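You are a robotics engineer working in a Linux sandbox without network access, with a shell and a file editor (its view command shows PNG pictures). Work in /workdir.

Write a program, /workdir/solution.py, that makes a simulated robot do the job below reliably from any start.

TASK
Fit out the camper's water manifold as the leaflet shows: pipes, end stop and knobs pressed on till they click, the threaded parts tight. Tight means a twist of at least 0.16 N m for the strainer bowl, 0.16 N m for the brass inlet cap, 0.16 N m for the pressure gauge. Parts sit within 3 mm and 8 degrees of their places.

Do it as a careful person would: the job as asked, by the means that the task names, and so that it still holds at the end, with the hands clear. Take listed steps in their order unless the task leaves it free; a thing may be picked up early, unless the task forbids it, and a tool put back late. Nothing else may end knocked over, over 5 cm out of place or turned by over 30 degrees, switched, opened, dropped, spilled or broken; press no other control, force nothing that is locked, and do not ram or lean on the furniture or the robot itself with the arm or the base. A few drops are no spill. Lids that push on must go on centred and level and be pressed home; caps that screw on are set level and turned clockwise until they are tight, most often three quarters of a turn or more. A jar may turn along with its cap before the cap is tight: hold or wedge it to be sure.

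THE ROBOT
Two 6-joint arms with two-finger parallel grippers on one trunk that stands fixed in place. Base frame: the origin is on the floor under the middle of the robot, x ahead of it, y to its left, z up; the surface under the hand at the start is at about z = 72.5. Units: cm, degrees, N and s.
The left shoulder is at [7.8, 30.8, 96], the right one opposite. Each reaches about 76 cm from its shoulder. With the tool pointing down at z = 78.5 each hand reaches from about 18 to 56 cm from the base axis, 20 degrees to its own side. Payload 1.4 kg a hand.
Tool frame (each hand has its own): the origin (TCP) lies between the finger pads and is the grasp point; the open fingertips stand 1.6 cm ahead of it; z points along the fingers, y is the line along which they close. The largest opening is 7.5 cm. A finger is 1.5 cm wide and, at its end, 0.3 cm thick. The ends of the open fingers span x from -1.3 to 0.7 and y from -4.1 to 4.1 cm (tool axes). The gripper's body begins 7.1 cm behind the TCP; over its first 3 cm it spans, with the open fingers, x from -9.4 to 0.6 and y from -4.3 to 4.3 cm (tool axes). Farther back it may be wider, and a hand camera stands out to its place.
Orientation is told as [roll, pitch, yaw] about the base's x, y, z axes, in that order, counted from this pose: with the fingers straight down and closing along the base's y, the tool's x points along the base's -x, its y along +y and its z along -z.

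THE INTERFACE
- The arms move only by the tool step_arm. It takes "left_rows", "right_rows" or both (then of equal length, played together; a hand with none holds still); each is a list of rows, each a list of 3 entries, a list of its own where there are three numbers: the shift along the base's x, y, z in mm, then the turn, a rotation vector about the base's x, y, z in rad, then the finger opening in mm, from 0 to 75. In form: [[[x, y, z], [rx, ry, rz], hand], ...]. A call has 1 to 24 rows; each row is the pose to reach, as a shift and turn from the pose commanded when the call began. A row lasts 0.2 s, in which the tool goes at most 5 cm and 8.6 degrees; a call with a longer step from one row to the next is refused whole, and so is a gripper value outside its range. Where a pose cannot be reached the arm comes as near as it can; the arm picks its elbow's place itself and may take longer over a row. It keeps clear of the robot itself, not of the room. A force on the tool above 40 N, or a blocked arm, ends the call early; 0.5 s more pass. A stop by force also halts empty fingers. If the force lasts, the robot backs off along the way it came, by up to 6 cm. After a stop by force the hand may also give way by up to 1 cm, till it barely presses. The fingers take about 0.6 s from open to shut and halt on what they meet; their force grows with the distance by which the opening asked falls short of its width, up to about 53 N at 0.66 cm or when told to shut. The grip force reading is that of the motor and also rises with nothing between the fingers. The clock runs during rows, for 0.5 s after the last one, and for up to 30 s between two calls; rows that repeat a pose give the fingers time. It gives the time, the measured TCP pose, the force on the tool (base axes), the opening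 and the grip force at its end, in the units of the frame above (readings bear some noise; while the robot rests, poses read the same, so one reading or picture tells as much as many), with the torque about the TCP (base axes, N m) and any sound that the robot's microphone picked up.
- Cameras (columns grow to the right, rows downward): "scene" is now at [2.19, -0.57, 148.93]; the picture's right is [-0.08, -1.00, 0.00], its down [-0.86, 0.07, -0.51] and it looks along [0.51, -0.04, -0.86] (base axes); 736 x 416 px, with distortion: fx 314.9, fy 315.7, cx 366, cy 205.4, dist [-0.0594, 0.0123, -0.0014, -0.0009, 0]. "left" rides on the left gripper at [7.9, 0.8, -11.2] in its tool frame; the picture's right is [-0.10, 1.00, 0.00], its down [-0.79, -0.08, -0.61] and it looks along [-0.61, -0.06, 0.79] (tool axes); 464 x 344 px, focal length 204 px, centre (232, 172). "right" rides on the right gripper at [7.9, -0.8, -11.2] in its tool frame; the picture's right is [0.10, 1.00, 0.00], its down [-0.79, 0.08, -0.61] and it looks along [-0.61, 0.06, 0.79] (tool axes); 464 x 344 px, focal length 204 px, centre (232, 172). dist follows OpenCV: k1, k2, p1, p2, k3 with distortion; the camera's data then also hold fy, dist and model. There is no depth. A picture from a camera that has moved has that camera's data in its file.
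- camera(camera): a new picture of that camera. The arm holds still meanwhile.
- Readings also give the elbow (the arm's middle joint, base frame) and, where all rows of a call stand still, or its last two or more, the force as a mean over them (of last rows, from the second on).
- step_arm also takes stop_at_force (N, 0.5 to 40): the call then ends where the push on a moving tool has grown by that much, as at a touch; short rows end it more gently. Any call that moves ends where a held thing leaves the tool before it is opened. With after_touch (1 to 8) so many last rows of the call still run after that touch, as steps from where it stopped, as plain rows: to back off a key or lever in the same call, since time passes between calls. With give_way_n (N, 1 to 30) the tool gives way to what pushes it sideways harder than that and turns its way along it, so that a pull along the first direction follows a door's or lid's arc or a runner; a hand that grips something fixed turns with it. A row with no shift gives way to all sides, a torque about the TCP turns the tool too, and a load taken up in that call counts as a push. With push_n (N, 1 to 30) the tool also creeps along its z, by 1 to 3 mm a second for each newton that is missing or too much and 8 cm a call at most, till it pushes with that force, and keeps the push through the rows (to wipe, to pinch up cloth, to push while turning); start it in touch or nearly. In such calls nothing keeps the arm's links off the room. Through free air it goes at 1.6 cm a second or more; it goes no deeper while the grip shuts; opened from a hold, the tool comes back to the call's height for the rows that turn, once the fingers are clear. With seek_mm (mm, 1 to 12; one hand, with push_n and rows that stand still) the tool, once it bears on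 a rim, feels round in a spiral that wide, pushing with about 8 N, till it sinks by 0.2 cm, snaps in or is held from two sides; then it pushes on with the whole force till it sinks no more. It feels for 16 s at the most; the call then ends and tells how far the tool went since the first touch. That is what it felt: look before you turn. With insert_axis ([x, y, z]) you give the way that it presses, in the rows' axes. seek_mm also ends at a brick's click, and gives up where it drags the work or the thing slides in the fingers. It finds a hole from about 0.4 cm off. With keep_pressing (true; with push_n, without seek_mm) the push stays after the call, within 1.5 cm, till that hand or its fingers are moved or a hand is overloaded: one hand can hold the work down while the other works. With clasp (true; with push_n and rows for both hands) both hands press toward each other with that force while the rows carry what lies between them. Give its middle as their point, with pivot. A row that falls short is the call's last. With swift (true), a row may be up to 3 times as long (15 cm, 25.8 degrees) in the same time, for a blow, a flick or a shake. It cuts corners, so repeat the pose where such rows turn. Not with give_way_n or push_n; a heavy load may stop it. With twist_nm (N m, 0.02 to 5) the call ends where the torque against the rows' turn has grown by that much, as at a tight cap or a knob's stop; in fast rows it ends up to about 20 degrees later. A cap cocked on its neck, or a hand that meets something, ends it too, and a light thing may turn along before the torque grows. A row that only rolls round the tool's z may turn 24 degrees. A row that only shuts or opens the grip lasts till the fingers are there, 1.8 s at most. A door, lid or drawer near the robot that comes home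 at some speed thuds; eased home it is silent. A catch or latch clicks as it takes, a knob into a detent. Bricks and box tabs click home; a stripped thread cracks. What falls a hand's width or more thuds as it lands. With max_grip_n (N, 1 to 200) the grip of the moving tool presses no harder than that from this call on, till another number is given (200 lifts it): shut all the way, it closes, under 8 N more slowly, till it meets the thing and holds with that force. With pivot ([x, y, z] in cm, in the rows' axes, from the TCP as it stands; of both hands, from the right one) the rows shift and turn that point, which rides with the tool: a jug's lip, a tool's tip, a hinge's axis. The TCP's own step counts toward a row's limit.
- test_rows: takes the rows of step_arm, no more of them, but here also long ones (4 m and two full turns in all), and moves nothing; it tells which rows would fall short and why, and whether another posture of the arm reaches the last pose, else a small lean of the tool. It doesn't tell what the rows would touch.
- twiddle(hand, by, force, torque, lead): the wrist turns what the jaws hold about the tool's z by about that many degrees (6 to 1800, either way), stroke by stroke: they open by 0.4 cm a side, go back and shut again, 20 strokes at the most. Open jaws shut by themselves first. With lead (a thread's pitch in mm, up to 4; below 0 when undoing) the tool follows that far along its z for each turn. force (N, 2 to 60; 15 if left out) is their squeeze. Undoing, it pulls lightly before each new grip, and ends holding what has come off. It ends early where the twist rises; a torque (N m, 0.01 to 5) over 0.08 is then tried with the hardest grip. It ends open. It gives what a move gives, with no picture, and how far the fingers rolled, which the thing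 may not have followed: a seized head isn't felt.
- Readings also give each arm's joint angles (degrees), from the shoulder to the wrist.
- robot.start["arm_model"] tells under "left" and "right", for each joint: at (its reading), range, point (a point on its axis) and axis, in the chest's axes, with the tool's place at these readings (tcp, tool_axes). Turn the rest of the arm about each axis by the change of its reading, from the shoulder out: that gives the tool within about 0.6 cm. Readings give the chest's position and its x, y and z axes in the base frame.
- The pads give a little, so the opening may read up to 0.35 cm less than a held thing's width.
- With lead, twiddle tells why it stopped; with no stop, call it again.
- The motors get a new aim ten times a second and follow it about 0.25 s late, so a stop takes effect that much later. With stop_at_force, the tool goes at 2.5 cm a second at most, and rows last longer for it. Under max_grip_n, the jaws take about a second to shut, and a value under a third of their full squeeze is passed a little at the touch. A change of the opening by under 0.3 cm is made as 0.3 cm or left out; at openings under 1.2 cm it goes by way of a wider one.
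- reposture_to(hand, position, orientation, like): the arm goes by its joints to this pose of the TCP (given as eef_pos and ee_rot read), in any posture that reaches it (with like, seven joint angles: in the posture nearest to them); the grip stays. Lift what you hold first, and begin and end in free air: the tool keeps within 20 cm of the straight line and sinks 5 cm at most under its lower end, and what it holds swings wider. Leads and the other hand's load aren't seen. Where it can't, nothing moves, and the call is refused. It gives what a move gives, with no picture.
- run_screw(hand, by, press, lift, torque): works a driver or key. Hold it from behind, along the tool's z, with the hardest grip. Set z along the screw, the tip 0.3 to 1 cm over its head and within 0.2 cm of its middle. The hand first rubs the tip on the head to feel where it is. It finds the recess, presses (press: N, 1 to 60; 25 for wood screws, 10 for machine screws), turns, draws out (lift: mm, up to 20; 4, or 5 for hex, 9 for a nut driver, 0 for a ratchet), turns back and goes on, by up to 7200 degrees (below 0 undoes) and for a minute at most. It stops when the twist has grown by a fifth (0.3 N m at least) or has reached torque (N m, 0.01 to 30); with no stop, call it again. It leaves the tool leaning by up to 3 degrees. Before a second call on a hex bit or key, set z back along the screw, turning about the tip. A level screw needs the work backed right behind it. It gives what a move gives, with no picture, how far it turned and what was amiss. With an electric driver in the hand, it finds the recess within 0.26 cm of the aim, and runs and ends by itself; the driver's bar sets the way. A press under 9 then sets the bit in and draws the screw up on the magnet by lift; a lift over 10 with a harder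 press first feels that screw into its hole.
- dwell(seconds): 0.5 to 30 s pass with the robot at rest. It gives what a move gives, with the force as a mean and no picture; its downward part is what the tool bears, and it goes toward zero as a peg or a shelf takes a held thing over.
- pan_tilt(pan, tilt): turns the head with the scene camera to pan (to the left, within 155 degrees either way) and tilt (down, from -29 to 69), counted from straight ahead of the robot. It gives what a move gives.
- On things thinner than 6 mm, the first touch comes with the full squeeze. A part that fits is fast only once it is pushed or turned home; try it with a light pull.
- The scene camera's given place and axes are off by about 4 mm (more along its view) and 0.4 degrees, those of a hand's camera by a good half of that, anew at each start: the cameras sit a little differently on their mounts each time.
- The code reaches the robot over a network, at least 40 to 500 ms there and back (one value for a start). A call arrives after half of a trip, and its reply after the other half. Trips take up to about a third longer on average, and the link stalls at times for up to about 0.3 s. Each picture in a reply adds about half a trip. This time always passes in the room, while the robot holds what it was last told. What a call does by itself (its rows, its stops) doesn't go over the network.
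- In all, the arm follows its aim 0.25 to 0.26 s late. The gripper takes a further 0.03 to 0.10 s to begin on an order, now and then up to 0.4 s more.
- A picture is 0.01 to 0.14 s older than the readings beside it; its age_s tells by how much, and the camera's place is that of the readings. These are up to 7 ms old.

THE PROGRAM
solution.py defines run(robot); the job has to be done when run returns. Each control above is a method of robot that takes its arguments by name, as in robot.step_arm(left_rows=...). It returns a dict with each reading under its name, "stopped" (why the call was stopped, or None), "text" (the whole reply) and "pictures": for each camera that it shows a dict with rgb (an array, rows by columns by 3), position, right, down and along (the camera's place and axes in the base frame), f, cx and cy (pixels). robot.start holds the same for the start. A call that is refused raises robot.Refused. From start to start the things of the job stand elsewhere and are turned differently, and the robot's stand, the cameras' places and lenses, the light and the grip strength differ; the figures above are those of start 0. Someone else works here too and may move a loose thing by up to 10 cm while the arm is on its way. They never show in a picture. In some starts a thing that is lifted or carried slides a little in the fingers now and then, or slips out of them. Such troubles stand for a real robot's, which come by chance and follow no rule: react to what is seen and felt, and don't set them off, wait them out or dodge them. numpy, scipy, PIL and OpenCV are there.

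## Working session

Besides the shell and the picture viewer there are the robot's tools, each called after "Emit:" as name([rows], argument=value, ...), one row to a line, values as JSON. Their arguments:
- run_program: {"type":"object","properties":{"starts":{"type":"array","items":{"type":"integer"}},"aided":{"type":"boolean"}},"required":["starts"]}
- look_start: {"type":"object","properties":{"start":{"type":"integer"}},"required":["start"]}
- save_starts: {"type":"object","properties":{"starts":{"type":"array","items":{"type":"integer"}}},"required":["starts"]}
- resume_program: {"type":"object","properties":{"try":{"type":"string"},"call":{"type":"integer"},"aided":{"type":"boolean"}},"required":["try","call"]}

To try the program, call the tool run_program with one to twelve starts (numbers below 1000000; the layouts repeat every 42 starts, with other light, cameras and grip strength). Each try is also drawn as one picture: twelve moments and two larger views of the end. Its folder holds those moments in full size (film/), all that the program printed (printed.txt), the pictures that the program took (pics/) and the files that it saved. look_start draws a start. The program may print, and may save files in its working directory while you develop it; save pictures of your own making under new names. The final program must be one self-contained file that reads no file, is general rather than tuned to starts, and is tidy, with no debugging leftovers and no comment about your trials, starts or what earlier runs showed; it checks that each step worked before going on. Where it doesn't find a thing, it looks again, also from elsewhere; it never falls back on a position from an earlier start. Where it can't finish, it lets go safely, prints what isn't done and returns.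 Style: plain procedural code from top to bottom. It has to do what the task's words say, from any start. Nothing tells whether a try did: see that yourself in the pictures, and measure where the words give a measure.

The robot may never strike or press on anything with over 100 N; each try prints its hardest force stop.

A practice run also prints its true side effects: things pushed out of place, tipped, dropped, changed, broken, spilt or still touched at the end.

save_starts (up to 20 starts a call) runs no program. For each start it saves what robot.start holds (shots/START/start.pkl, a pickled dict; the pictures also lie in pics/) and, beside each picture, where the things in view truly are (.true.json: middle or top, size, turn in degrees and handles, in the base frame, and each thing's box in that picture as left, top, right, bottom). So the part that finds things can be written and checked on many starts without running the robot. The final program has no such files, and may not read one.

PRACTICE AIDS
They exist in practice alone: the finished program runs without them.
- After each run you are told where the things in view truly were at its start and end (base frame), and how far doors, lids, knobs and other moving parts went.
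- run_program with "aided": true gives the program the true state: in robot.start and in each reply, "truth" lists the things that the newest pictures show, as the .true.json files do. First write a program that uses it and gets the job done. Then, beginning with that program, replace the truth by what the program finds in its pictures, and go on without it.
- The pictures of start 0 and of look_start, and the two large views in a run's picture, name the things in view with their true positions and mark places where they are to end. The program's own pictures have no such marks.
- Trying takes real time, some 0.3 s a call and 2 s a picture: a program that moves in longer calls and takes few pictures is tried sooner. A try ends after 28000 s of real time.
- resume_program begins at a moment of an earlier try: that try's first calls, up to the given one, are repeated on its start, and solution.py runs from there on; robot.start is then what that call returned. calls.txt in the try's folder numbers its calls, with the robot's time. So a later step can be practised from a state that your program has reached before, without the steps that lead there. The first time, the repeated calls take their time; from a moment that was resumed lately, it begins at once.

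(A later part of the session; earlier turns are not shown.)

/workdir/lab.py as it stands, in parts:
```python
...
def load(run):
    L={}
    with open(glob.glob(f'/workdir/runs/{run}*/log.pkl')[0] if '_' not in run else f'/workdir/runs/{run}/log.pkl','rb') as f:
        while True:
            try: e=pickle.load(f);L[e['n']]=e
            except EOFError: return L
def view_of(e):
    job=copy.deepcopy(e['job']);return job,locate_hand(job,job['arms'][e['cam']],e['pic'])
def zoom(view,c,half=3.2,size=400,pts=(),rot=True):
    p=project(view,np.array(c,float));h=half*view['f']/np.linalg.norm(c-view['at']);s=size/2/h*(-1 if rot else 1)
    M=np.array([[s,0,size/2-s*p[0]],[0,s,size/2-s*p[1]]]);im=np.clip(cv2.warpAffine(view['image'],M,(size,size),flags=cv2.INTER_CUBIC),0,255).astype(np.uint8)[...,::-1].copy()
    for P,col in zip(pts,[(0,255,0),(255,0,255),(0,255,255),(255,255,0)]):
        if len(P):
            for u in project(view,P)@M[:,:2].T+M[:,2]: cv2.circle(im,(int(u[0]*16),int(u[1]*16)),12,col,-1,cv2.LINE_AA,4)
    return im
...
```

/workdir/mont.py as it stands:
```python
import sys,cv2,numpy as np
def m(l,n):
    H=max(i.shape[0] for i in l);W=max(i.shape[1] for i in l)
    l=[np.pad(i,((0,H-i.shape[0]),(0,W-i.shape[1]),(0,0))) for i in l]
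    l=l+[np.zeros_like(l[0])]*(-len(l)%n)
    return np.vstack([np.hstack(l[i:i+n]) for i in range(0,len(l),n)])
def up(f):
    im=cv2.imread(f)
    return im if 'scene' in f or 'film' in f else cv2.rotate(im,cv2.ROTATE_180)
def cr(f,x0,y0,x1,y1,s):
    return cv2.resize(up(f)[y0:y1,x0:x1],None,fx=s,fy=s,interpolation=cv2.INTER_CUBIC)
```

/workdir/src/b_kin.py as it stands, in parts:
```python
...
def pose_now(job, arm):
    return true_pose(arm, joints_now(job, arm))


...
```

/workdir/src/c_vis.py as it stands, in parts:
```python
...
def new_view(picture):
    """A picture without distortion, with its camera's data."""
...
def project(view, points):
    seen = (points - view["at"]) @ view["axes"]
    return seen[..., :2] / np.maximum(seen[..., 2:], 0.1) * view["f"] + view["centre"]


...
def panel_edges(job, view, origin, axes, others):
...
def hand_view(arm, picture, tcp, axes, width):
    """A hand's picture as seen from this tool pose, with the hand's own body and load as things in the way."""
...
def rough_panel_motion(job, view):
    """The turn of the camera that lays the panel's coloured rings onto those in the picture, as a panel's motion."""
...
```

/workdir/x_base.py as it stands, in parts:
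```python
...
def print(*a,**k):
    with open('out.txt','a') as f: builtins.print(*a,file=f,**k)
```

Emit:
run_program(starts=[3,37,24,4,18,11,33,36,8,14], aided=true)

```text
start 3: the program ran to its end; ended at 61 s after 40 calls; force stops 0; side effects: none; picture: runs/014_start3/film.png
truly, at the start (base frame, cm): strainer screen middle [64.1, 24.2, 74.3], turned -42.0 degrees; blue pipe middle [40.8, -23.7, 76.3], turned -75.0 degrees; blue valve knob middle [36.4, 25.6, 73.6], turned -80.0 degrees; blue pipe middle [46.0, -22.2, 76.3], turned -75.0 degrees; blue valve knob middle [30.9, 30.1, 73.6], turned -90.0 degrees; red pipe middle [42.5, -30.0, 76.3], turned -75.0 degrees; red valve knob middle [57.6, 29.4, 73.6], turned -117.0 degrees; red pipe middle [47.8, -28.6, 76.3], turned -75.0 degrees; red valve knob middle [47.2, 30.4, 73.6], turned -80.0 degrees; end stop middle [61.3, 9.3, 73.5], turned -92.0 degrees; strainer bowl middle [34.9, 16.9, 74.7], turned 144.0 degrees; brass inlet cap middle [35.0, 0.6, 73.2], turned 101.0 degrees; pressure gauge middle [36.7, -28.3, 74.1], turned 28.0 degrees; manifold panel middle [49.4, 3.0, 75.4], turned -90.0 degrees; parts board middle [46.9, -25.4, 73.5], turned -75.0 degrees
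truly, at the end (base frame, cm): strainer screen middle [64.1, 24.2, 74.3], turned -42.0 degrees; blue pipe middle [40.8, -23.7, 76.3], turned -75.0 degrees; blue valve knob middle [36.4, 25.6, 73.6], turned -80.0 degrees; blue pipe middle [46.0, -22.2, 76.3], turned -75.0 degrees; blue valve knob middle [30.9, 30.1, 73.6], turned -90.0 degrees; red pipe middle [42.5, -30.0, 76.3], turned -75.0 degrees; red valve knob middle [57.6, 29.4, 73.6], turned -117.0 degrees; red pipe middle [47.8, -28.6, 76.3], turned -75.0 degrees; red valve knob middle [47.2, 30.4, 73.6], turned -80.0 degrees; end stop middle [61.3, 9.3, 73.5], turned -92.0 degrees; strainer bowl middle [34.9, 16.9, 74.7], turned 144.0 degrees; brass inlet cap middle [35.0, 0.6, 73.2], turned 101.0 degrees; pressure gauge middle [36.7, -28.3, 74.1], turned 28.0 degrees; pump head middle [37.5, -60.0, 75.0], turned -90.0 degrees; furred valve plate middle [49.5, -61.0, 73.1], turned -90.0 degrees

start 37: the program ran to its end; ended at 58 s after 40 calls; force stops 0; side effects: none; picture: runs/014_start37/film.png
truly, at the start (base frame, cm): strainer screen middle [54.5, 33.2, 74.3], turned -33.0 degrees; blue pipe middle [40.3, -33.8, 76.3], turned -76.0 degrees; blue valve knob middle [56.4, 15.6, 73.6], turned -95.0 degrees; blue pipe middle [45.6, -32.5, 76.3], turned -76.0 degrees; blue valve knob middle [36.5, 15.3, 73.6], turned -56.0 degrees; red pipe middle [41.9, -40.2, 76.3], turned -76.0 degrees; red valve knob middle [43.9, 16.6, 73.6], turned 32.0 degrees; red pipe middle [47.1, -38.9, 76.3], turned -76.0 degrees; red valve knob middle [51.6, 25.5, 73.6], turned -66.0 degrees; strainer bowl middle [37.5, 5.8, 74.7], turned 133.0 degrees; brass inlet cap middle [34.2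, -3.9, 73.2], turned 77.0 degrees; pressure gauge middle [35.9, -42.9, 74.6], turned 115.0 degrees; parts board middle [46.4, -35.7, 73.5], turned -76.0 degrees; manifold panel middle [54.3, -7.0, 75.4], turned -90.0 degrees
truly, at the end (base frame, cm): strainer screen middle [54.5, 33.2, 74.3], turned -33.0 degrees; blue pipe middle [40.3, -33.8, 76.3], turned -76.0 degrees; blue valve knob middle [56.4, 15.6, 73.6], turned -95.0 degrees; blue pipe middle [45.6, -32.5, 76.3], turned -76.0 degrees; blue valve knob middle [36.5, 15.3, 73.6], turned -56.0 degrees; red pipe middle [41.9, -40.2, 76.3], turned -76.0 degrees; red valve knob middle [43.9, 16.6, 73.6], turned 32.0 degrees; red pipe middle [47.1, -38.9, 76.3], turned -76.0 degrees; red valve knob middle [51.6, 25.5, 73.6], turned -66.0 degrees; end stop middle [70.4, -40.6, 73.5], turned -37.0 degrees; strainer bowl middle [37.5, 5.8, 74.7], turned 133.0 degrees; brass inlet cap middle [34.2, -3.9, 73.2], turned 77.0 degrees; pressure gauge middle [35.9, -42.9, 74.6], turned 115.0 degrees; pump head middle [42.5, -70.0, 75.0], turned -90.0 degrees; parts board middle [46.4, -35.7, 73.5], turned -76.0 degrees

start 24: the program ran to its end; ended at 65 s after 40 calls; force stops 0; side effects: none; picture: runs/014_start24/film.png
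truly, at the start (base frame, cm): strainer screen middle [62.9, 27.0, 74.3], turned -74.0 degrees; blue pipe middle [41.6, -28.1, 76.3], turned -112.0 degrees; blue valve knob middle [43.3, 19.3, 73.6], turned 76.0 degrees; blue pipe middle [46.6, -30.1, 76.3], turned -112.0 degrees; blue valve knob middle [51.7, 23.0, 73.6], turned -101.0 degrees; red pipe middle [39.2, -34.2, 76.3], turned -112.0 degrees; red valve knob middle [37.8, 26.0, 73.6], turned -34.0 degrees; red pipe middle [44.2, -36.2, 76.3], turned -112.0 degrees; red valve knob middle [48.7, 34.1, 73.6], turned 29.0 degrees; end stop middle [66.6, -4.6, 73.5], turned -102.0 degrees; strainer bowl middle [39.9, 4.1, 74.7], turned -59.0 degrees; brass inlet cap middle [36.0, -16.3, 73.2], turned -41.0 degrees; pressure gauge middle [66.9, -20.1, 74.2], turned -38.0 degrees; manifold panel middle [54.3, -2.0, 75.4], turned -90.0 degrees; parts board middle [45.4, -33.2, 73.5], turned -112.0 degrees
truly, at the end (base frame, cm): strainer screen middle [62.9, 27.0, 74.3], turned -74.0 degrees; blue pipe middle [41.6, -28.1, 76.3], turned -112.0 degrees; blue valve knob middle [43.3, 19.3, 73.6], turned 76.0 degrees; blue pipe middle [46.6, -30.1, 76.3], turned -112.0 degrees; blue valve knob middle [51.7, 23.0, 73.6], turned -101.0 degrees; red pipe middle [39.2, -34.2, 76.3], turned -112.0 degrees; red valve knob middle [37.8, 26.0, 73.6], turned -34.0 degrees; red pipe middle [44.2, -36.2, 76.3], turned -112.0 degrees; red valve knob middle [48.7, 34.1, 73.6], turned 29.0 degrees; end stop middle [66.6, -4.6, 73.5], turned -102.0 degrees; strainer bowl middle [39.9, 4.1, 74.7], turned -59.0 degrees; brass inlet cap middle [36.0, -16.3, 73.2], turned -41.0 degrees; pressure gauge middle [66.9, -20.1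, 74.2], turned -38.0 degrees; pump head middle [42.5, -65.0, 75.0], turned -90.0 degrees; parts board middle [45.4, -33.2, 73.5], turned -112.0 degrees

start 4: the program ran to its end; ended at 66 s after 40 calls; force stops 0; side effects: none; picture: runs/014_start4/film.png
truly, at the start (base frame, cm): strainer screen middle [37.7, 22.9, 74.3], turned -116.0 degrees; blue pipe middle [41.3, -23.1, 76.3], turned -96.0 degrees; blue valve knob middle [54.4, 27.5, 73.6], turned -70.0 degrees; blue pipe middle [46.7, -23.7, 76.3], turned -96.0 degrees; blue valve knob middle [55.9, 42.0, 73.6], turned 85.0 degrees; red pipe middle [40.6, -29.7, 76.3], turned -96.0 degrees; red valve knob middle [42.9, 9.2, 73.6], turned -10.0 degrees; red pipe middle [46.0, -30.3, 76.3], turned -96.0 degrees; red valve knob middle [43.2, 40.9, 73.6], turned -62.0 degrees; end stop middle [68.7, -3.6, 73.5], turned 67.0 degrees; strainer bowl middle [36.6, 13.3, 74.7], turned -88.0 degrees; brass inlet cap middle [33.3, 6.6, 73.2], turned -160.0 degrees; pressure gauge middle [39.3, 0.4, 74.2], turned -152.0 degrees; parts board middle [46.3, -27.0, 73.5], turned -96.0 degrees; manifold panel middle [54.4, 3.0, 75.4], turned -90.0 degrees
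truly, at the end (base frame, cm): strainer screen middle [37.7, 22.9, 74.3], turned -116.0 degrees; blue pipe middle [41.3, -23.1, 76.3], turned -96.0 degrees; blue valve knob middle [54.4, 27.5, 73.6], turned -70.0 degrees; blue pipe middle [46.7, -23.7, 76.3], turned -96.0 degrees; blue valve knob middle [55.9, 42.0, 73.6], turned 85.0 degrees; red pipe middle [40.6, -29.7, 76.3], turned -96.0 degrees; red valve knob middle [42.9, 9.2, 73.6], turned -10.0 degrees; red pipe middle [46.0, -30.3, 76.3], turned -96.0 degrees; red valve knob middle [43.2, 40.9, 73.6], turned -62.0 degrees; end stop middle [68.7, -3.6, 73.5], turned 67.0 degrees; strainer bowl middle [36.6, 13.3, 74.7], turned -88.0 degrees; brass inlet cap middle [33.3, 6.6, 73.2], turned -160.0 degrees; pressure gauge middle [39.3, 0.4, 74.2], turned -152.0 degrees; pump head middle [42.5, -60.0, 75.0], turned -90.0 degrees

start 18: the program ran to its end; ended at 51 s after 41 calls; force stops 0; side effects: none; picture: runs/014_start18/film.png
truly, at the start (base frame, cm): strainer screen middle [47.7, 34.2, 74.3], turned -114.0 degrees; blue pipe middle [48.8, -9.4, 76.3], turned -82.0 degrees; blue valve knob middle [42.4, 34.1, 73.6], turned -67.0 degrees; blue pipe middle [54.1, -8.7, 76.3], turned -82.0 degrees; blue valve knob middle [56.9, 43.1, 73.6], turned -148.0 degrees; red pipe middle [49.7, -16.0, 76.3], turned -82.0 degrees; red valve knob middle [35.2, 36.9, 73.6], turned -83.0 degrees; red pipe middle [55.0, -15.3, 76.3], turned -82.0 degrees; red valve knob middle [43.3, 39.9, 73.6], turned 178.0 degrees; end stop middle [74.9, -22.6, 73.5], turned -28.0 degrees; strainer bowl middle [55.4, 49.9, 74.7], turned 177.0 degrees; brass inlet cap middle [40.8, 10.7, 73.2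], turned -136.0 degrees; pressure gauge middle [38.2, -18.4, 74.2], turned -19.0 degrees; pump head middle [42.5, -50.0, 75.0], turned -90.0 degrees; manifold panel middle [54.4, 13.0, 75.4], turned -90.0 degrees; furred valve plate middle [54.5, -51.0, 73.1], turned -90.0 degrees
truly, at the end (base frame, cm): strainer screen middle [47.7, 34.2, 74.3], turned -114.0 degrees; blue pipe middle [48.8, -9.4, 76.3], turned -82.0 degrees; blue valve knob middle [42.4, 34.1, 73.6], turned -67.0 degrees; blue pipe middle [54.1, -8.7, 76.3], turned -82.0 degrees; blue valve knob middle [56.9, 43.1, 73.6], turned -148.0 degrees; red pipe middle [49.7, -16.0, 76.3], turned -82.0 degrees; red valve knob middle [35.2, 36.9, 73.6], turned -83.0 degrees; red pipe middle [55.0, -15.3, 76.3], turned -82.0 degrees; red valve knob middle [43.3, 39.9, 73.6], turned 178.0 degrees; end stop middle [74.9, -22.6, 73.5], turned -28.0 degrees; strainer bowl middle [55.4, 49.9, 74.7], turned 177.0 degrees; brass inlet cap middle [40.8, 10.7, 73.2], turned -136.0 degrees; pressure gauge middle [38.2, -18.4, 74.2], turned -19.0 degrees; pump head middle [42.5, -50.0, 75.0], turned -90.0 degrees

start 11: the program ran to its end; ended at 53 s after 40 calls; force stops 0; side effects: none; picture: runs/014_start11/film.png
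truly, at the start (base frame, cm): strainer screen middle [35.5, 0.6, 74.3], turned -22.0 degrees; blue pipe middle [42.5, -19.3, 76.3], turned -63.0 degrees; blue valve knob middle [36.1, 33.5, 73.6], turned -35.0 degrees; blue pipe middle [47.3, -16.9, 76.3], turned -63.0 degrees; blue valve knob middle [47.5, 46.7, 73.6], turned -57.0 degrees; red pipe middle [45.4, -25.2, 76.3], turned -63.0 degrees; red valve knob middle [40.5, 21.4, 73.6], turned -155.0 degrees; red pipe middle [50.3, -22.7, 76.3], turned -63.0 degrees; red valve knob middle [56.2, 31.7, 73.6], turned 105.0 degrees; end stop middle [65.6, 0.7, 73.5], turned 122.0 degrees; strainer bowl middle [66.3, 45.0, 74.7], turned -136.0 degrees; brass inlet cap middle [33.5, -24.4, 73.2], turned 135.0 degrees; pressure gauge middle [65.3, -24.1, 74.2], turned 92.0 degrees; pump head middle [42.5, -55.0, 75.0], turned -90.0 degrees; manifold panel middle [54.4, 8.0, 75.4], turned -90.0 degrees; furred valve plate middle [54.5, -56.0, 73.1], turned -90.0 degrees
truly, at the end (base frame, cm): strainer screen middle [35.5, 0.6, 74.3], turned -22.0 degrees; blue pipe middle [42.5, -19.3, 76.3], turned -63.0 degrees; blue valve knob middle [36.1, 33.5, 73.6], turned -35.0 degrees; blue pipe middle [47.3, -16.9, 76.3], turned -63.0 degrees; blue valve knob middle [47.5, 46.7, 73.6], turned -57.0 degrees; red pipe middle [45.4, -25.2, 76.3], turned -63.0 degrees; red valve knob middle [40.5, 21.4, 73.6], turned -155.0 degrees; red pipe middle [50.3, -22.7, 76.3], turned -63.0 degrees; red valve knob middle [56.2, 31.7, 73.6], turned 105.0 degrees; end stop middle [65.6, 0.7, 73.5], turned 122.0 degrees; strainer bowl middle [66.3, 45.0, 74.7], turned -136.0 degrees; brass inlet cap middle [33.5, -24.4, 73.2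], turned 135.0 degrees; pressure gauge middle [65.3, -24.1, 74.2], turned 92.0 degrees; pump head middle [42.5, -55.0, 75.0], turned -90.0 degrees

start 33: the program crashed; ended at 11 s after 8 calls; force stops 0; side effects: none; picture: runs/014_start33/film.png
truly, at the start (base frame, cm): strainer screen middle [61.8, 35.0, 74.3], turned -49.0 degrees; blue pipe middle [47.0, -24.5, 76.3], turned -102.0 degrees; blue valve knob middle [55.4, 21.1, 73.6], turned -105.0 degrees; blue pipe middle [52.3, -25.6, 76.3], turned -102.0 degrees; blue valve knob middle [37.4, 26.7, 73.6], turned -104.0 degrees; red pipe middle [45.6, -31.0, 76.3], turned -102.0 degrees; red valve knob middle [45.3, 24.9, 73.6], turned 103.0 degrees; red pipe middle [50.9, -32.1, 76.3], turned -102.0 degrees; red valve knob middle [35.5, 32.6, 73.6], turned -35.0 degrees; end stop middle [65.3, -31.4, 73.5], turned -179.0 degrees; strainer bowl middle [53.1, 28.6, 74.7], turned 0.0 degrees; brass inlet cap middle [77.7, -32.1, 73.2], turned -125.0 degrees; pressure gauge middle [44.1, -41.1, 74.2], turned 170.0 degrees; pump head middle [42.5, -65.0, 75.0], turned -90.0 degrees; parts board middle [51.6, -28.9, 73.5], turned -102.0 degrees; furred valve plate middle [54.5, -66.0, 73.1], turned -90.0 degrees
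truly, at the end (base frame, cm): strainer screen middle [61.8, 35.0, 74.3], turned -49.0 degrees; blue pipe middle [47.0, -24.5, 76.3], turned -102.0 degrees; blue valve knob middle [55.4, 21.1, 73.6], turned -105.0 degrees; blue pipe middle [52.3, -25.6, 76.3], turned -102.0 degrees; blue valve knob middle [37.4, 26.7, 73.6], turned -104.0 degrees; red pipe middle [45.6, -31.0, 76.3], turned -102.0 degrees; red valve knob middle [45.3, 24.9, 73.6], turned 103.0 degrees; red pipe middle [50.9, -32.1, 76.3], turned -102.0 degrees; red valve knob middle [35.5, 32.6, 73.6], turned -35.0 degrees; end stop middle [65.3, -31.4, 73.5], turned -179.0 degrees; strainer bowl middle [53.1, 28.6, 74.7], turned 0.0 degrees; brass inlet cap middle [77.7, -32.1, 73.2], turned -125.0 degrees; pressure gauge middle [44.1, -41.1, 74.2], turned 170.0 degrees; pump head middle [42.5, -65.0, 75.0], turned -90.0 degrees
Traceback (most recent call last):
  File "solution.py", line 733, in run
    job['origin']=np.array([[t['centre'][0],t['centre'][1],TABLE] for t in T if t['name']=='manifold panel'][0])
                           ~~~~~~~~~~~~~~~~~~~~~~~~~~~~~~~~~~~~~~~~~~~~~~~~~~~~~~~~~~~~~~~~~~~~~~~~~~~~~~~~~^^^
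IndexError: list index out of range

start 36: the program ran to its end; ended at 55 s after 40 calls; force stops 0; side effects: none; picture: runs/014_start36/film.png
truly, at the start (base frame, cm): strainer screen middle [27.2, 18.9, 74.3], turned -60.0 degrees; blue pipe middle [43.1, -21.2, 76.3], turned -90.0 degrees; blue valve knob middle [33.5, 14.7, 73.6], turned -90.0 degrees; blue pipe middle [48.5, -21.2, 76.3], turned -90.0 degrees; blue valve knob middle [57.2, 41.9, 73.6], turned 133.0 degrees; red pipe middle [43.1, -27.8, 76.3], turned -90.0 degrees; red valve knob middle [52.3, 30.8, 73.6], turned -50.0 degrees; red pipe middle [48.5, -27.8, 76.3], turned -90.0 degrees; red valve knob middle [42.9, 33.9, 73.6], turned 86.0 degrees; end stop middle [48.0, -16.6, 73.5], turned -162.0 degrees; strainer bowl middle [35.2, 33.6, 74.7], turned 151.0 degrees; brass inlet cap middle [72.5, -16.1, 73.2], turned -45.0 degrees; pressure gauge middle [50.9, -35.7, 74.2], turned -38.0 degrees; parts board middle [48.5, -24.5, 73.5], turned -90.0 degrees; manifold panel middle [49.4, 3.0, 75.4], turned -90.0 degrees
truly, at the end (base frame, cm): strainer screen middle [27.2, 18.9, 74.3], turned -60.0 degrees; blue pipe middle [43.1, -21.2, 76.3], turned -90.0 degrees; blue valve knob middle [33.5, 14.7, 73.6], turned -90.0 degrees; blue pipe middle [48.5, -21.2, 76.3], turned -90.0 degrees; blue valve knob middle [57.2, 41.9, 73.6], turned 133.0 degrees; red pipe middle [43.1, -27.8, 76.3], turned -90.0 degrees; red valve knob middle [52.3, 30.8, 73.6], turned -50.0 degrees; red pipe middle [48.5, -27.8, 76.3], turned -90.0 degrees; red valve knob middle [42.9, 33.9, 73.6], turned 86.0 degrees; end stop middle [48.0, -16.6, 73.5], turned -162.0 degrees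; strainer bowl middle [35.2, 33.6, 74.7], turned 151.0 degrees; brass inlet cap middle [72.5, -16.1, 73.2], turned -45.0 degrees; pressure gauge middle [50.9, -35.7, 74.2], turned -38.0 degrees; pump head middle [37.5, -60.0, 75.0], turned -90.0 degrees; furred valve plate middle [49.5, -61.0, 73.1], turned -90.0 degrees

start 8: the program ran to its end; ended at 53 s after 40 calls; force stops 0; side effects: none; picture: runs/014_start8/film.png
truly, at the start (base frame, cm): strainer screen middle [67.4, 2.9, 74.3], turned -111.0 degrees; blue pipe middle [40.3, -27.0, 76.3], turned -93.0 degrees; blue pipe middle [45.7, -27.3, 76.3], turned -93.0 degrees; blue valve knob middle [57.8, 31.0, 73.6], turned 28.0 degrees; red pipe middle [40.0, -33.6, 76.3], turned -93.0 degrees; red valve knob middle [37.2, 21.7, 73.6], turned -125.0 degrees; red pipe middle [45.3, -33.9, 76.3], turned -93.0 degrees; red valve knob middle [46.9, 33.0, 73.6], turned -43.0 degrees; end stop middle [66.2, -16.5, 73.5], turned -156.0 degrees; strainer bowl middle [39.1, 33.7, 74.7], turned -70.0 degrees; brass inlet cap middle [40.5, 7.2, 73.2], turned -57.0 degrees; pressure gauge middle [69.1, -32.3, 74.2], turned 73.0 degrees; manifold panel middle [54.3, -2.0, 75.4], turned -90.0 degrees; pump head middle [42.5, -65.0, 75.0], turned -90.0 degrees; parts board middle [45.5, -30.6, 73.5], turned -93.0 degrees
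truly, at the end (base frame, cm): strainer screen middle [67.4, 2.9, 74.3], turned -111.0 degrees; blue pipe middle [40.3, -27.0, 76.3], turned -93.0 degrees; blue valve knob middle [48.6, 24.8, 73.6], turned 139.0 degrees; blue pipe middle [45.7, -27.3, 76.3], turned -93.0 degrees; blue valve knob middle [57.8, 31.0, 73.6], turned 28.0 degrees; red pipe middle [40.0, -33.6, 76.3], turned -93.0 degrees; red valve knob middle [37.2, 21.7, 73.6], turned -125.0 degrees; red pipe middle [45.3, -33.9, 76.3], turned -93.0 degrees; red valve knob middle [46.9, 33.0, 73.6], turned -43.0 degrees; end stop middle [66.2, -16.5, 73.5], turned -156.0 degrees; strainer bowl middle [39.1, 33.7, 74.7], turned -70.0 degrees; brass inlet cap middle [40.5, 7.2, 73.2], turned -57.0 degrees; pressure gauge middle [69.1, -32.3, 74.2], turned 73.0 degrees; pump head middle [42.5, -65.0, 75.0], turned -90.0 degrees

start 14: the program crashed; ended at 11 s after 8 calls; force stops 0; side effects: none; picture: runs/014_start14/film.png
truly, at the start (base frame, cm): strainer screen middle [55.8, 38.2, 74.3], turned -65.0 degrees; blue pipe middle [48.6, -13.8, 76.3], turned -93.0 degrees; blue valve knob middle [50.8, 30.8, 73.6], turned 108.0 degrees; blue pipe middle [53.9, -14.1, 76.3], turned -93.0 degrees; blue valve knob middle [61.7, 36.4, 73.6], turned 57.0 degrees; red pipe middle [48.2, -20.4, 76.3], turned -93.0 degrees; red valve knob middle [66.9, 20.3, 73.6], turned -5.0 degrees; red pipe middle [53.6, -20.7, 76.3], turned -93.0 degrees; red valve knob middle [42.0, 42.2, 73.6], turned 116.0 degrees; end stop middle [46.1, -36.0, 73.5], turned -177.0 degrees; strainer bowl middle [44.0, 34.4, 74.7], turned 141.0 degrees; brass inlet cap middle [38.0, 16.8, 73.2],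 turned 64.0 degrees; pressure gauge middle [65.5, -27.9, 74.2], turned 161.0 degrees; pump head middle [42.5, -55.0, 75.0], turned -90.0 degrees; furred valve plate middle [54.5, -56.0, 73.1], turned -90.0 degrees
truly, at the end (base frame, cm): strainer screen middle [55.8, 38.2, 74.3], turned -65.0 degrees; blue pipe middle [48.6, -13.8, 76.3], turned -93.0 degrees; blue valve knob middle [50.8, 30.8, 73.6], turned 108.0 degrees; blue pipe middle [53.9, -14.1, 76.3], turned -93.0 degrees; blue valve knob middle [61.7, 36.4, 73.6], turned 57.0 degrees; red pipe middle [48.2, -20.4, 76.3], turned -93.0 degrees; red valve knob middle [66.9, 20.3, 73.6], turned -5.0 degrees; red pipe middle [53.6, -20.7, 76.3], turned -93.0 degrees; red valve knob middle [42.0, 42.2, 73.6], turned 116.0 degrees; end stop middle [46.1, -36.0, 73.5], turned -177.0 degrees; strainer bowl middle [44.0, 34.4, 74.7], turned 141.0 degrees; brass inlet cap middle [38.0, 16.8, 73.2], turned 64.0 degrees; pressure gauge middle [65.5, -27.9, 74.2], turned 161.0 degrees; pump head middle [42.5, -55.0, 75.0], turned -90.0 degrees
Traceback (most recent call last):
  File "solution.py", line 733, in run
    job['origin']=np.array([[t['centre'][0],t['centre'][1],TABLE] for t in T if t['name']=='manifold panel'][0])
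                           ~~~~~~~~~~~~~~~~~~~~~~~~~~~~~~~~~~~~~~~~~~~~~~~~~~~~~~~~~~~~~~~~~~~~~~~~~~~~~~~~~^^^
IndexError: list index out of range
```

```bash
cd /workdir && cat > t6.py <<'EOF'
from lab import *
ims=[]
for s in (3,37,24,4,18,11,33,36,8,14):
    L=load(f'014_start{s}');e=[e for e in L.values() if e['cam']=='scene'][0]
    ims.append(e['pic']['rgb'][20:290,130:640,::-1])
cv2.imwrite('tmp/a.png',mont.m(ims,3))
EOF
python t6.py
```

```text
(no output)
```

View /workdir/tmp/a.png

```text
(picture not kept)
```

```bash
cd /workdir && cat > t6.py <<'EOF'
from lab import *
ims=[]
for s in (3,37,24,4,18,11,36,8):
    L=load(f'014_start{s}');row=[]
    for name in ('end stop','pressure gauge','strainer screen','brass inlet cap','strainer bowl'):
        best=None
        for e in L.values():
            if e['cam']=='scene': continue
            for t in e['truth']:
                if t['name']==name:
                    b=t['box'];a=(b[2]-b[0])*(b[3]-b[1])*(80<b[0]<380)
                    if best is None or a>best[0]: best=(a,e,t)
        a,e,t=best;b=t['box'];c=((b[0]+b[2])/2,(b[1]+b[3])/2)
        row.append(cv2.resize(cv2.getRectSubPix(e['pic']['rgb'],(64,64),c)[::-1,::-1,::-1],(150,150),interpolation=cv2.INTER_CUBIC))
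        e=[e for e in L.values() if e['cam']=='scene'][0];v=new_view(e['pic'])
        row.append(zoom(v,np.array(t['centre']),4.5,150,rot=False))
    ims+=row
cv2.imwrite('tmp/a.png',mont.m(ims,10))
EOF
python t6.py
```

```text
Traceback (most recent call last):
  File "/workdir/t6.py", line 11, in <module>
    b=t['box'];a=(b[2]-b[0])*(b[3]-b[1])*(80<b[0]<380)
      ~^^^^^^^
KeyError: 'box'
```

View /workdir/tmp/a.png

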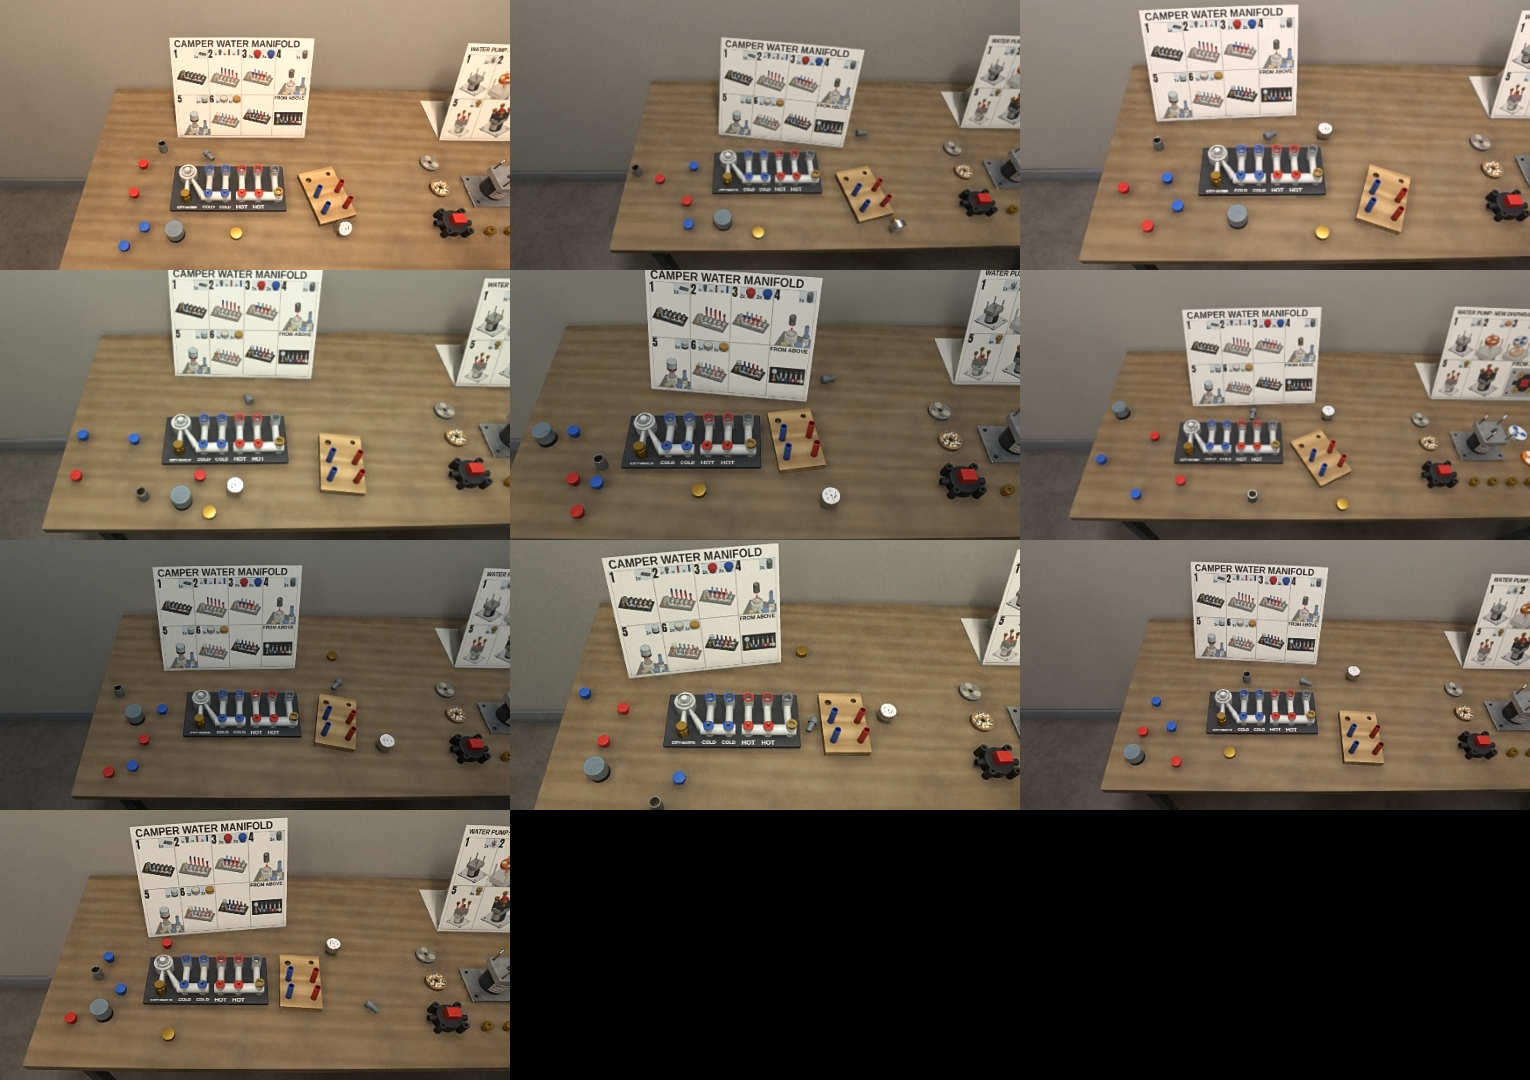

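```bash
cd /workdir && cat > t6.py <<'EOF'
from lab import *
ims=[]
for s in (3,37,24,18,11,36):
    L=load(f'014_start{s}');row=[]
    V={n:view_of(e)[1] for n,e in L.items() if e['cam']!='scene'}
    for name in ('end stop','pressure gauge','strainer screen','brass inlet cap','strainer bowl'):
        best=None
        for n,v in V.items():
            for t in L[n]['truth']:
                if t['name']==name:
                    a=-np.linalg.norm(v['at']-t['centre'])-abs(project(v,np.array(t['centre']))[0]-232)/10
                    if best is None or a>best[0]: best=(a,v,t)
        a,v,t=best
        row.append(zoom(v,np.array(t['centre']),4.5,140))
        e=[e for e in L.values() if e['cam']=='scene'][0];v=new_view(e['pic'])
        row.append(zoom(v,np.array(t['centre']),4.5,140,rot=False))
    ims+=row
cv2.imwrite('tmp/b.png',mont.m(ims,10))
EOF
python t6.py && ls -la tmp/b.png
```

```text
-rw-r--r-- 1 agent agent 1268998 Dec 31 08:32 tmp/b.png
```

View /workdir/tmp/b.png

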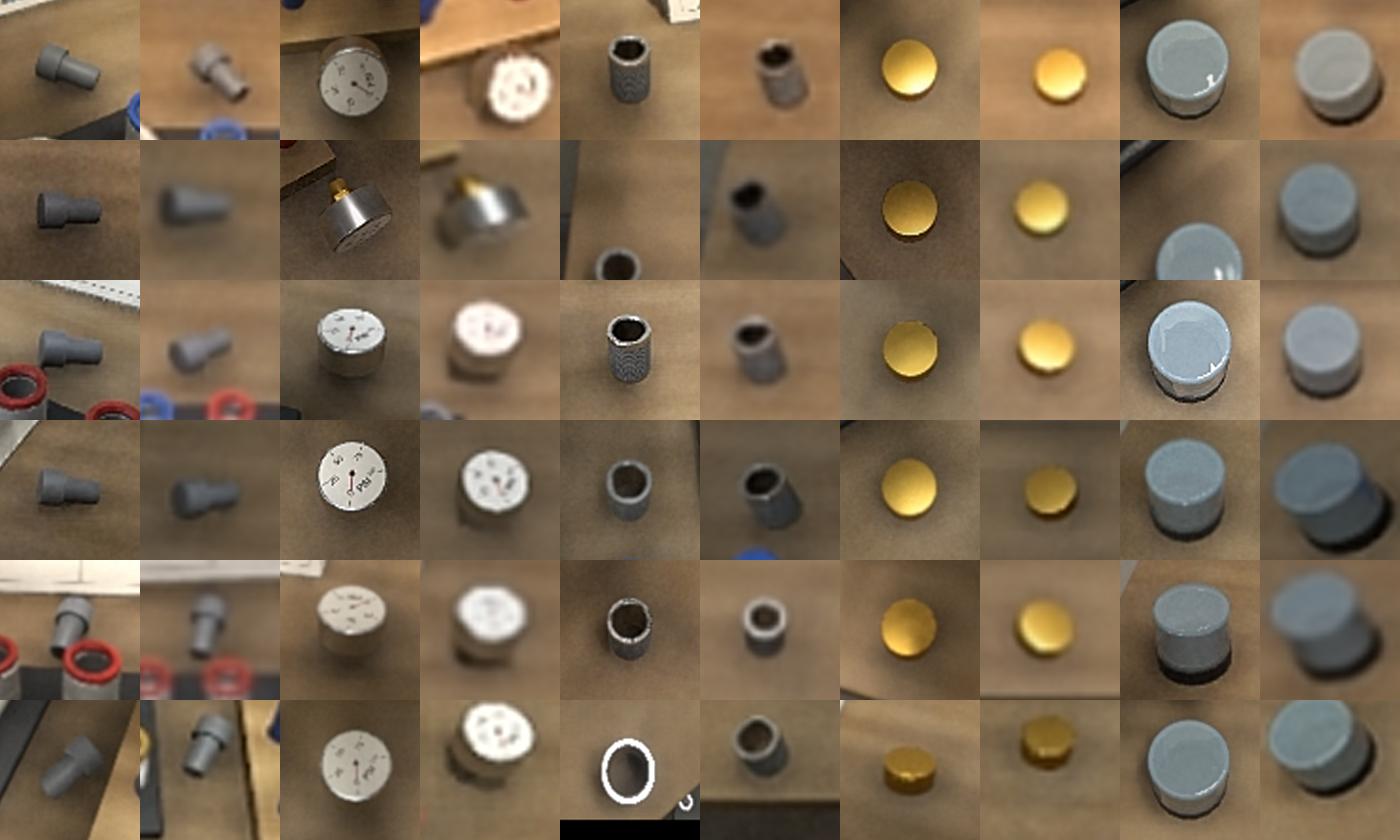

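```bash
cd /workdir && for s in 3 37 24 4 18 11 36 8; do echo $s $(grep -E 'locate|lens' runs/014_start$s/out.txt | awk '{if($2=="lens")printf "LENS %.2f ",$3; else printf "%s ",$4}'); done; cat > t6.py <<'EOF'
from lab import *
L=load('014_start37');ims=[]
for n,e in [(n,e) for n,e in L.items() if e['cam']=='left'][:3]:
    job=e['job'];arm=job['arms']['left'];v=hand_view(arm,e['pic'],*pose_now(job,arm),7.5)
    im=e['pic']['rgb'][...,::-1].copy()
    for u in project(v,panel_edges(job,v,job['origin'],job['axes'],[])[0]): cv2.circle(im,(int(u[0]),int(u[1])),0,(0,255,0))
    ims.append(im[::-1,::-1]);print(rough_panel_motion(job,v))
cv2.imwrite('tmp/a.png',mont.m(ims,3))
EOF
python t6.py
```

```text
3 LENS 0.97 0.84 0.84 0.95 0.9 LENS 0.96 0.9 0.91 0.93 0.86
37 LENS 0.94 0.77 0.75 0.08 0.1 LENS 0.96 0.94 0.95 0.94 0.86
24 LENS 0.94 0.92 0.94 0.97 0.93 LENS 0.93 0.93 0.94 0.94 0.9
4 LENS 0.92 0.82 0.81 0.96 0.9 LENS 0.88 0.91 0.91 0.94 0.83
18 LENS 0.99 0.91 0.92 0.98 0.91 LENS 0.96 0.93 0.95 0.94 0.23
11 LENS 0.97 0.89 0.92 0.98 0.93 LENS 1.00 0.92 0.92 0.93 0.87
36 LENS 0.90 0.83 0.85 0.97 0.91 LENS 0.90 0.91 0.91 0.93 0.86
8 LENS 0.96 0.86 0.87 0.94 0.89 LENS 0.94 0.9 0.9 0.92 0.82
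[ 0.92 -0.84  0.94 -0.04 -0.02  0.03]
[ 1.31  4.27 -0.35  0.18 -0.05  0.05]
[-2.66  2.37 -2.33  0.12  0.12 -0.01]
```

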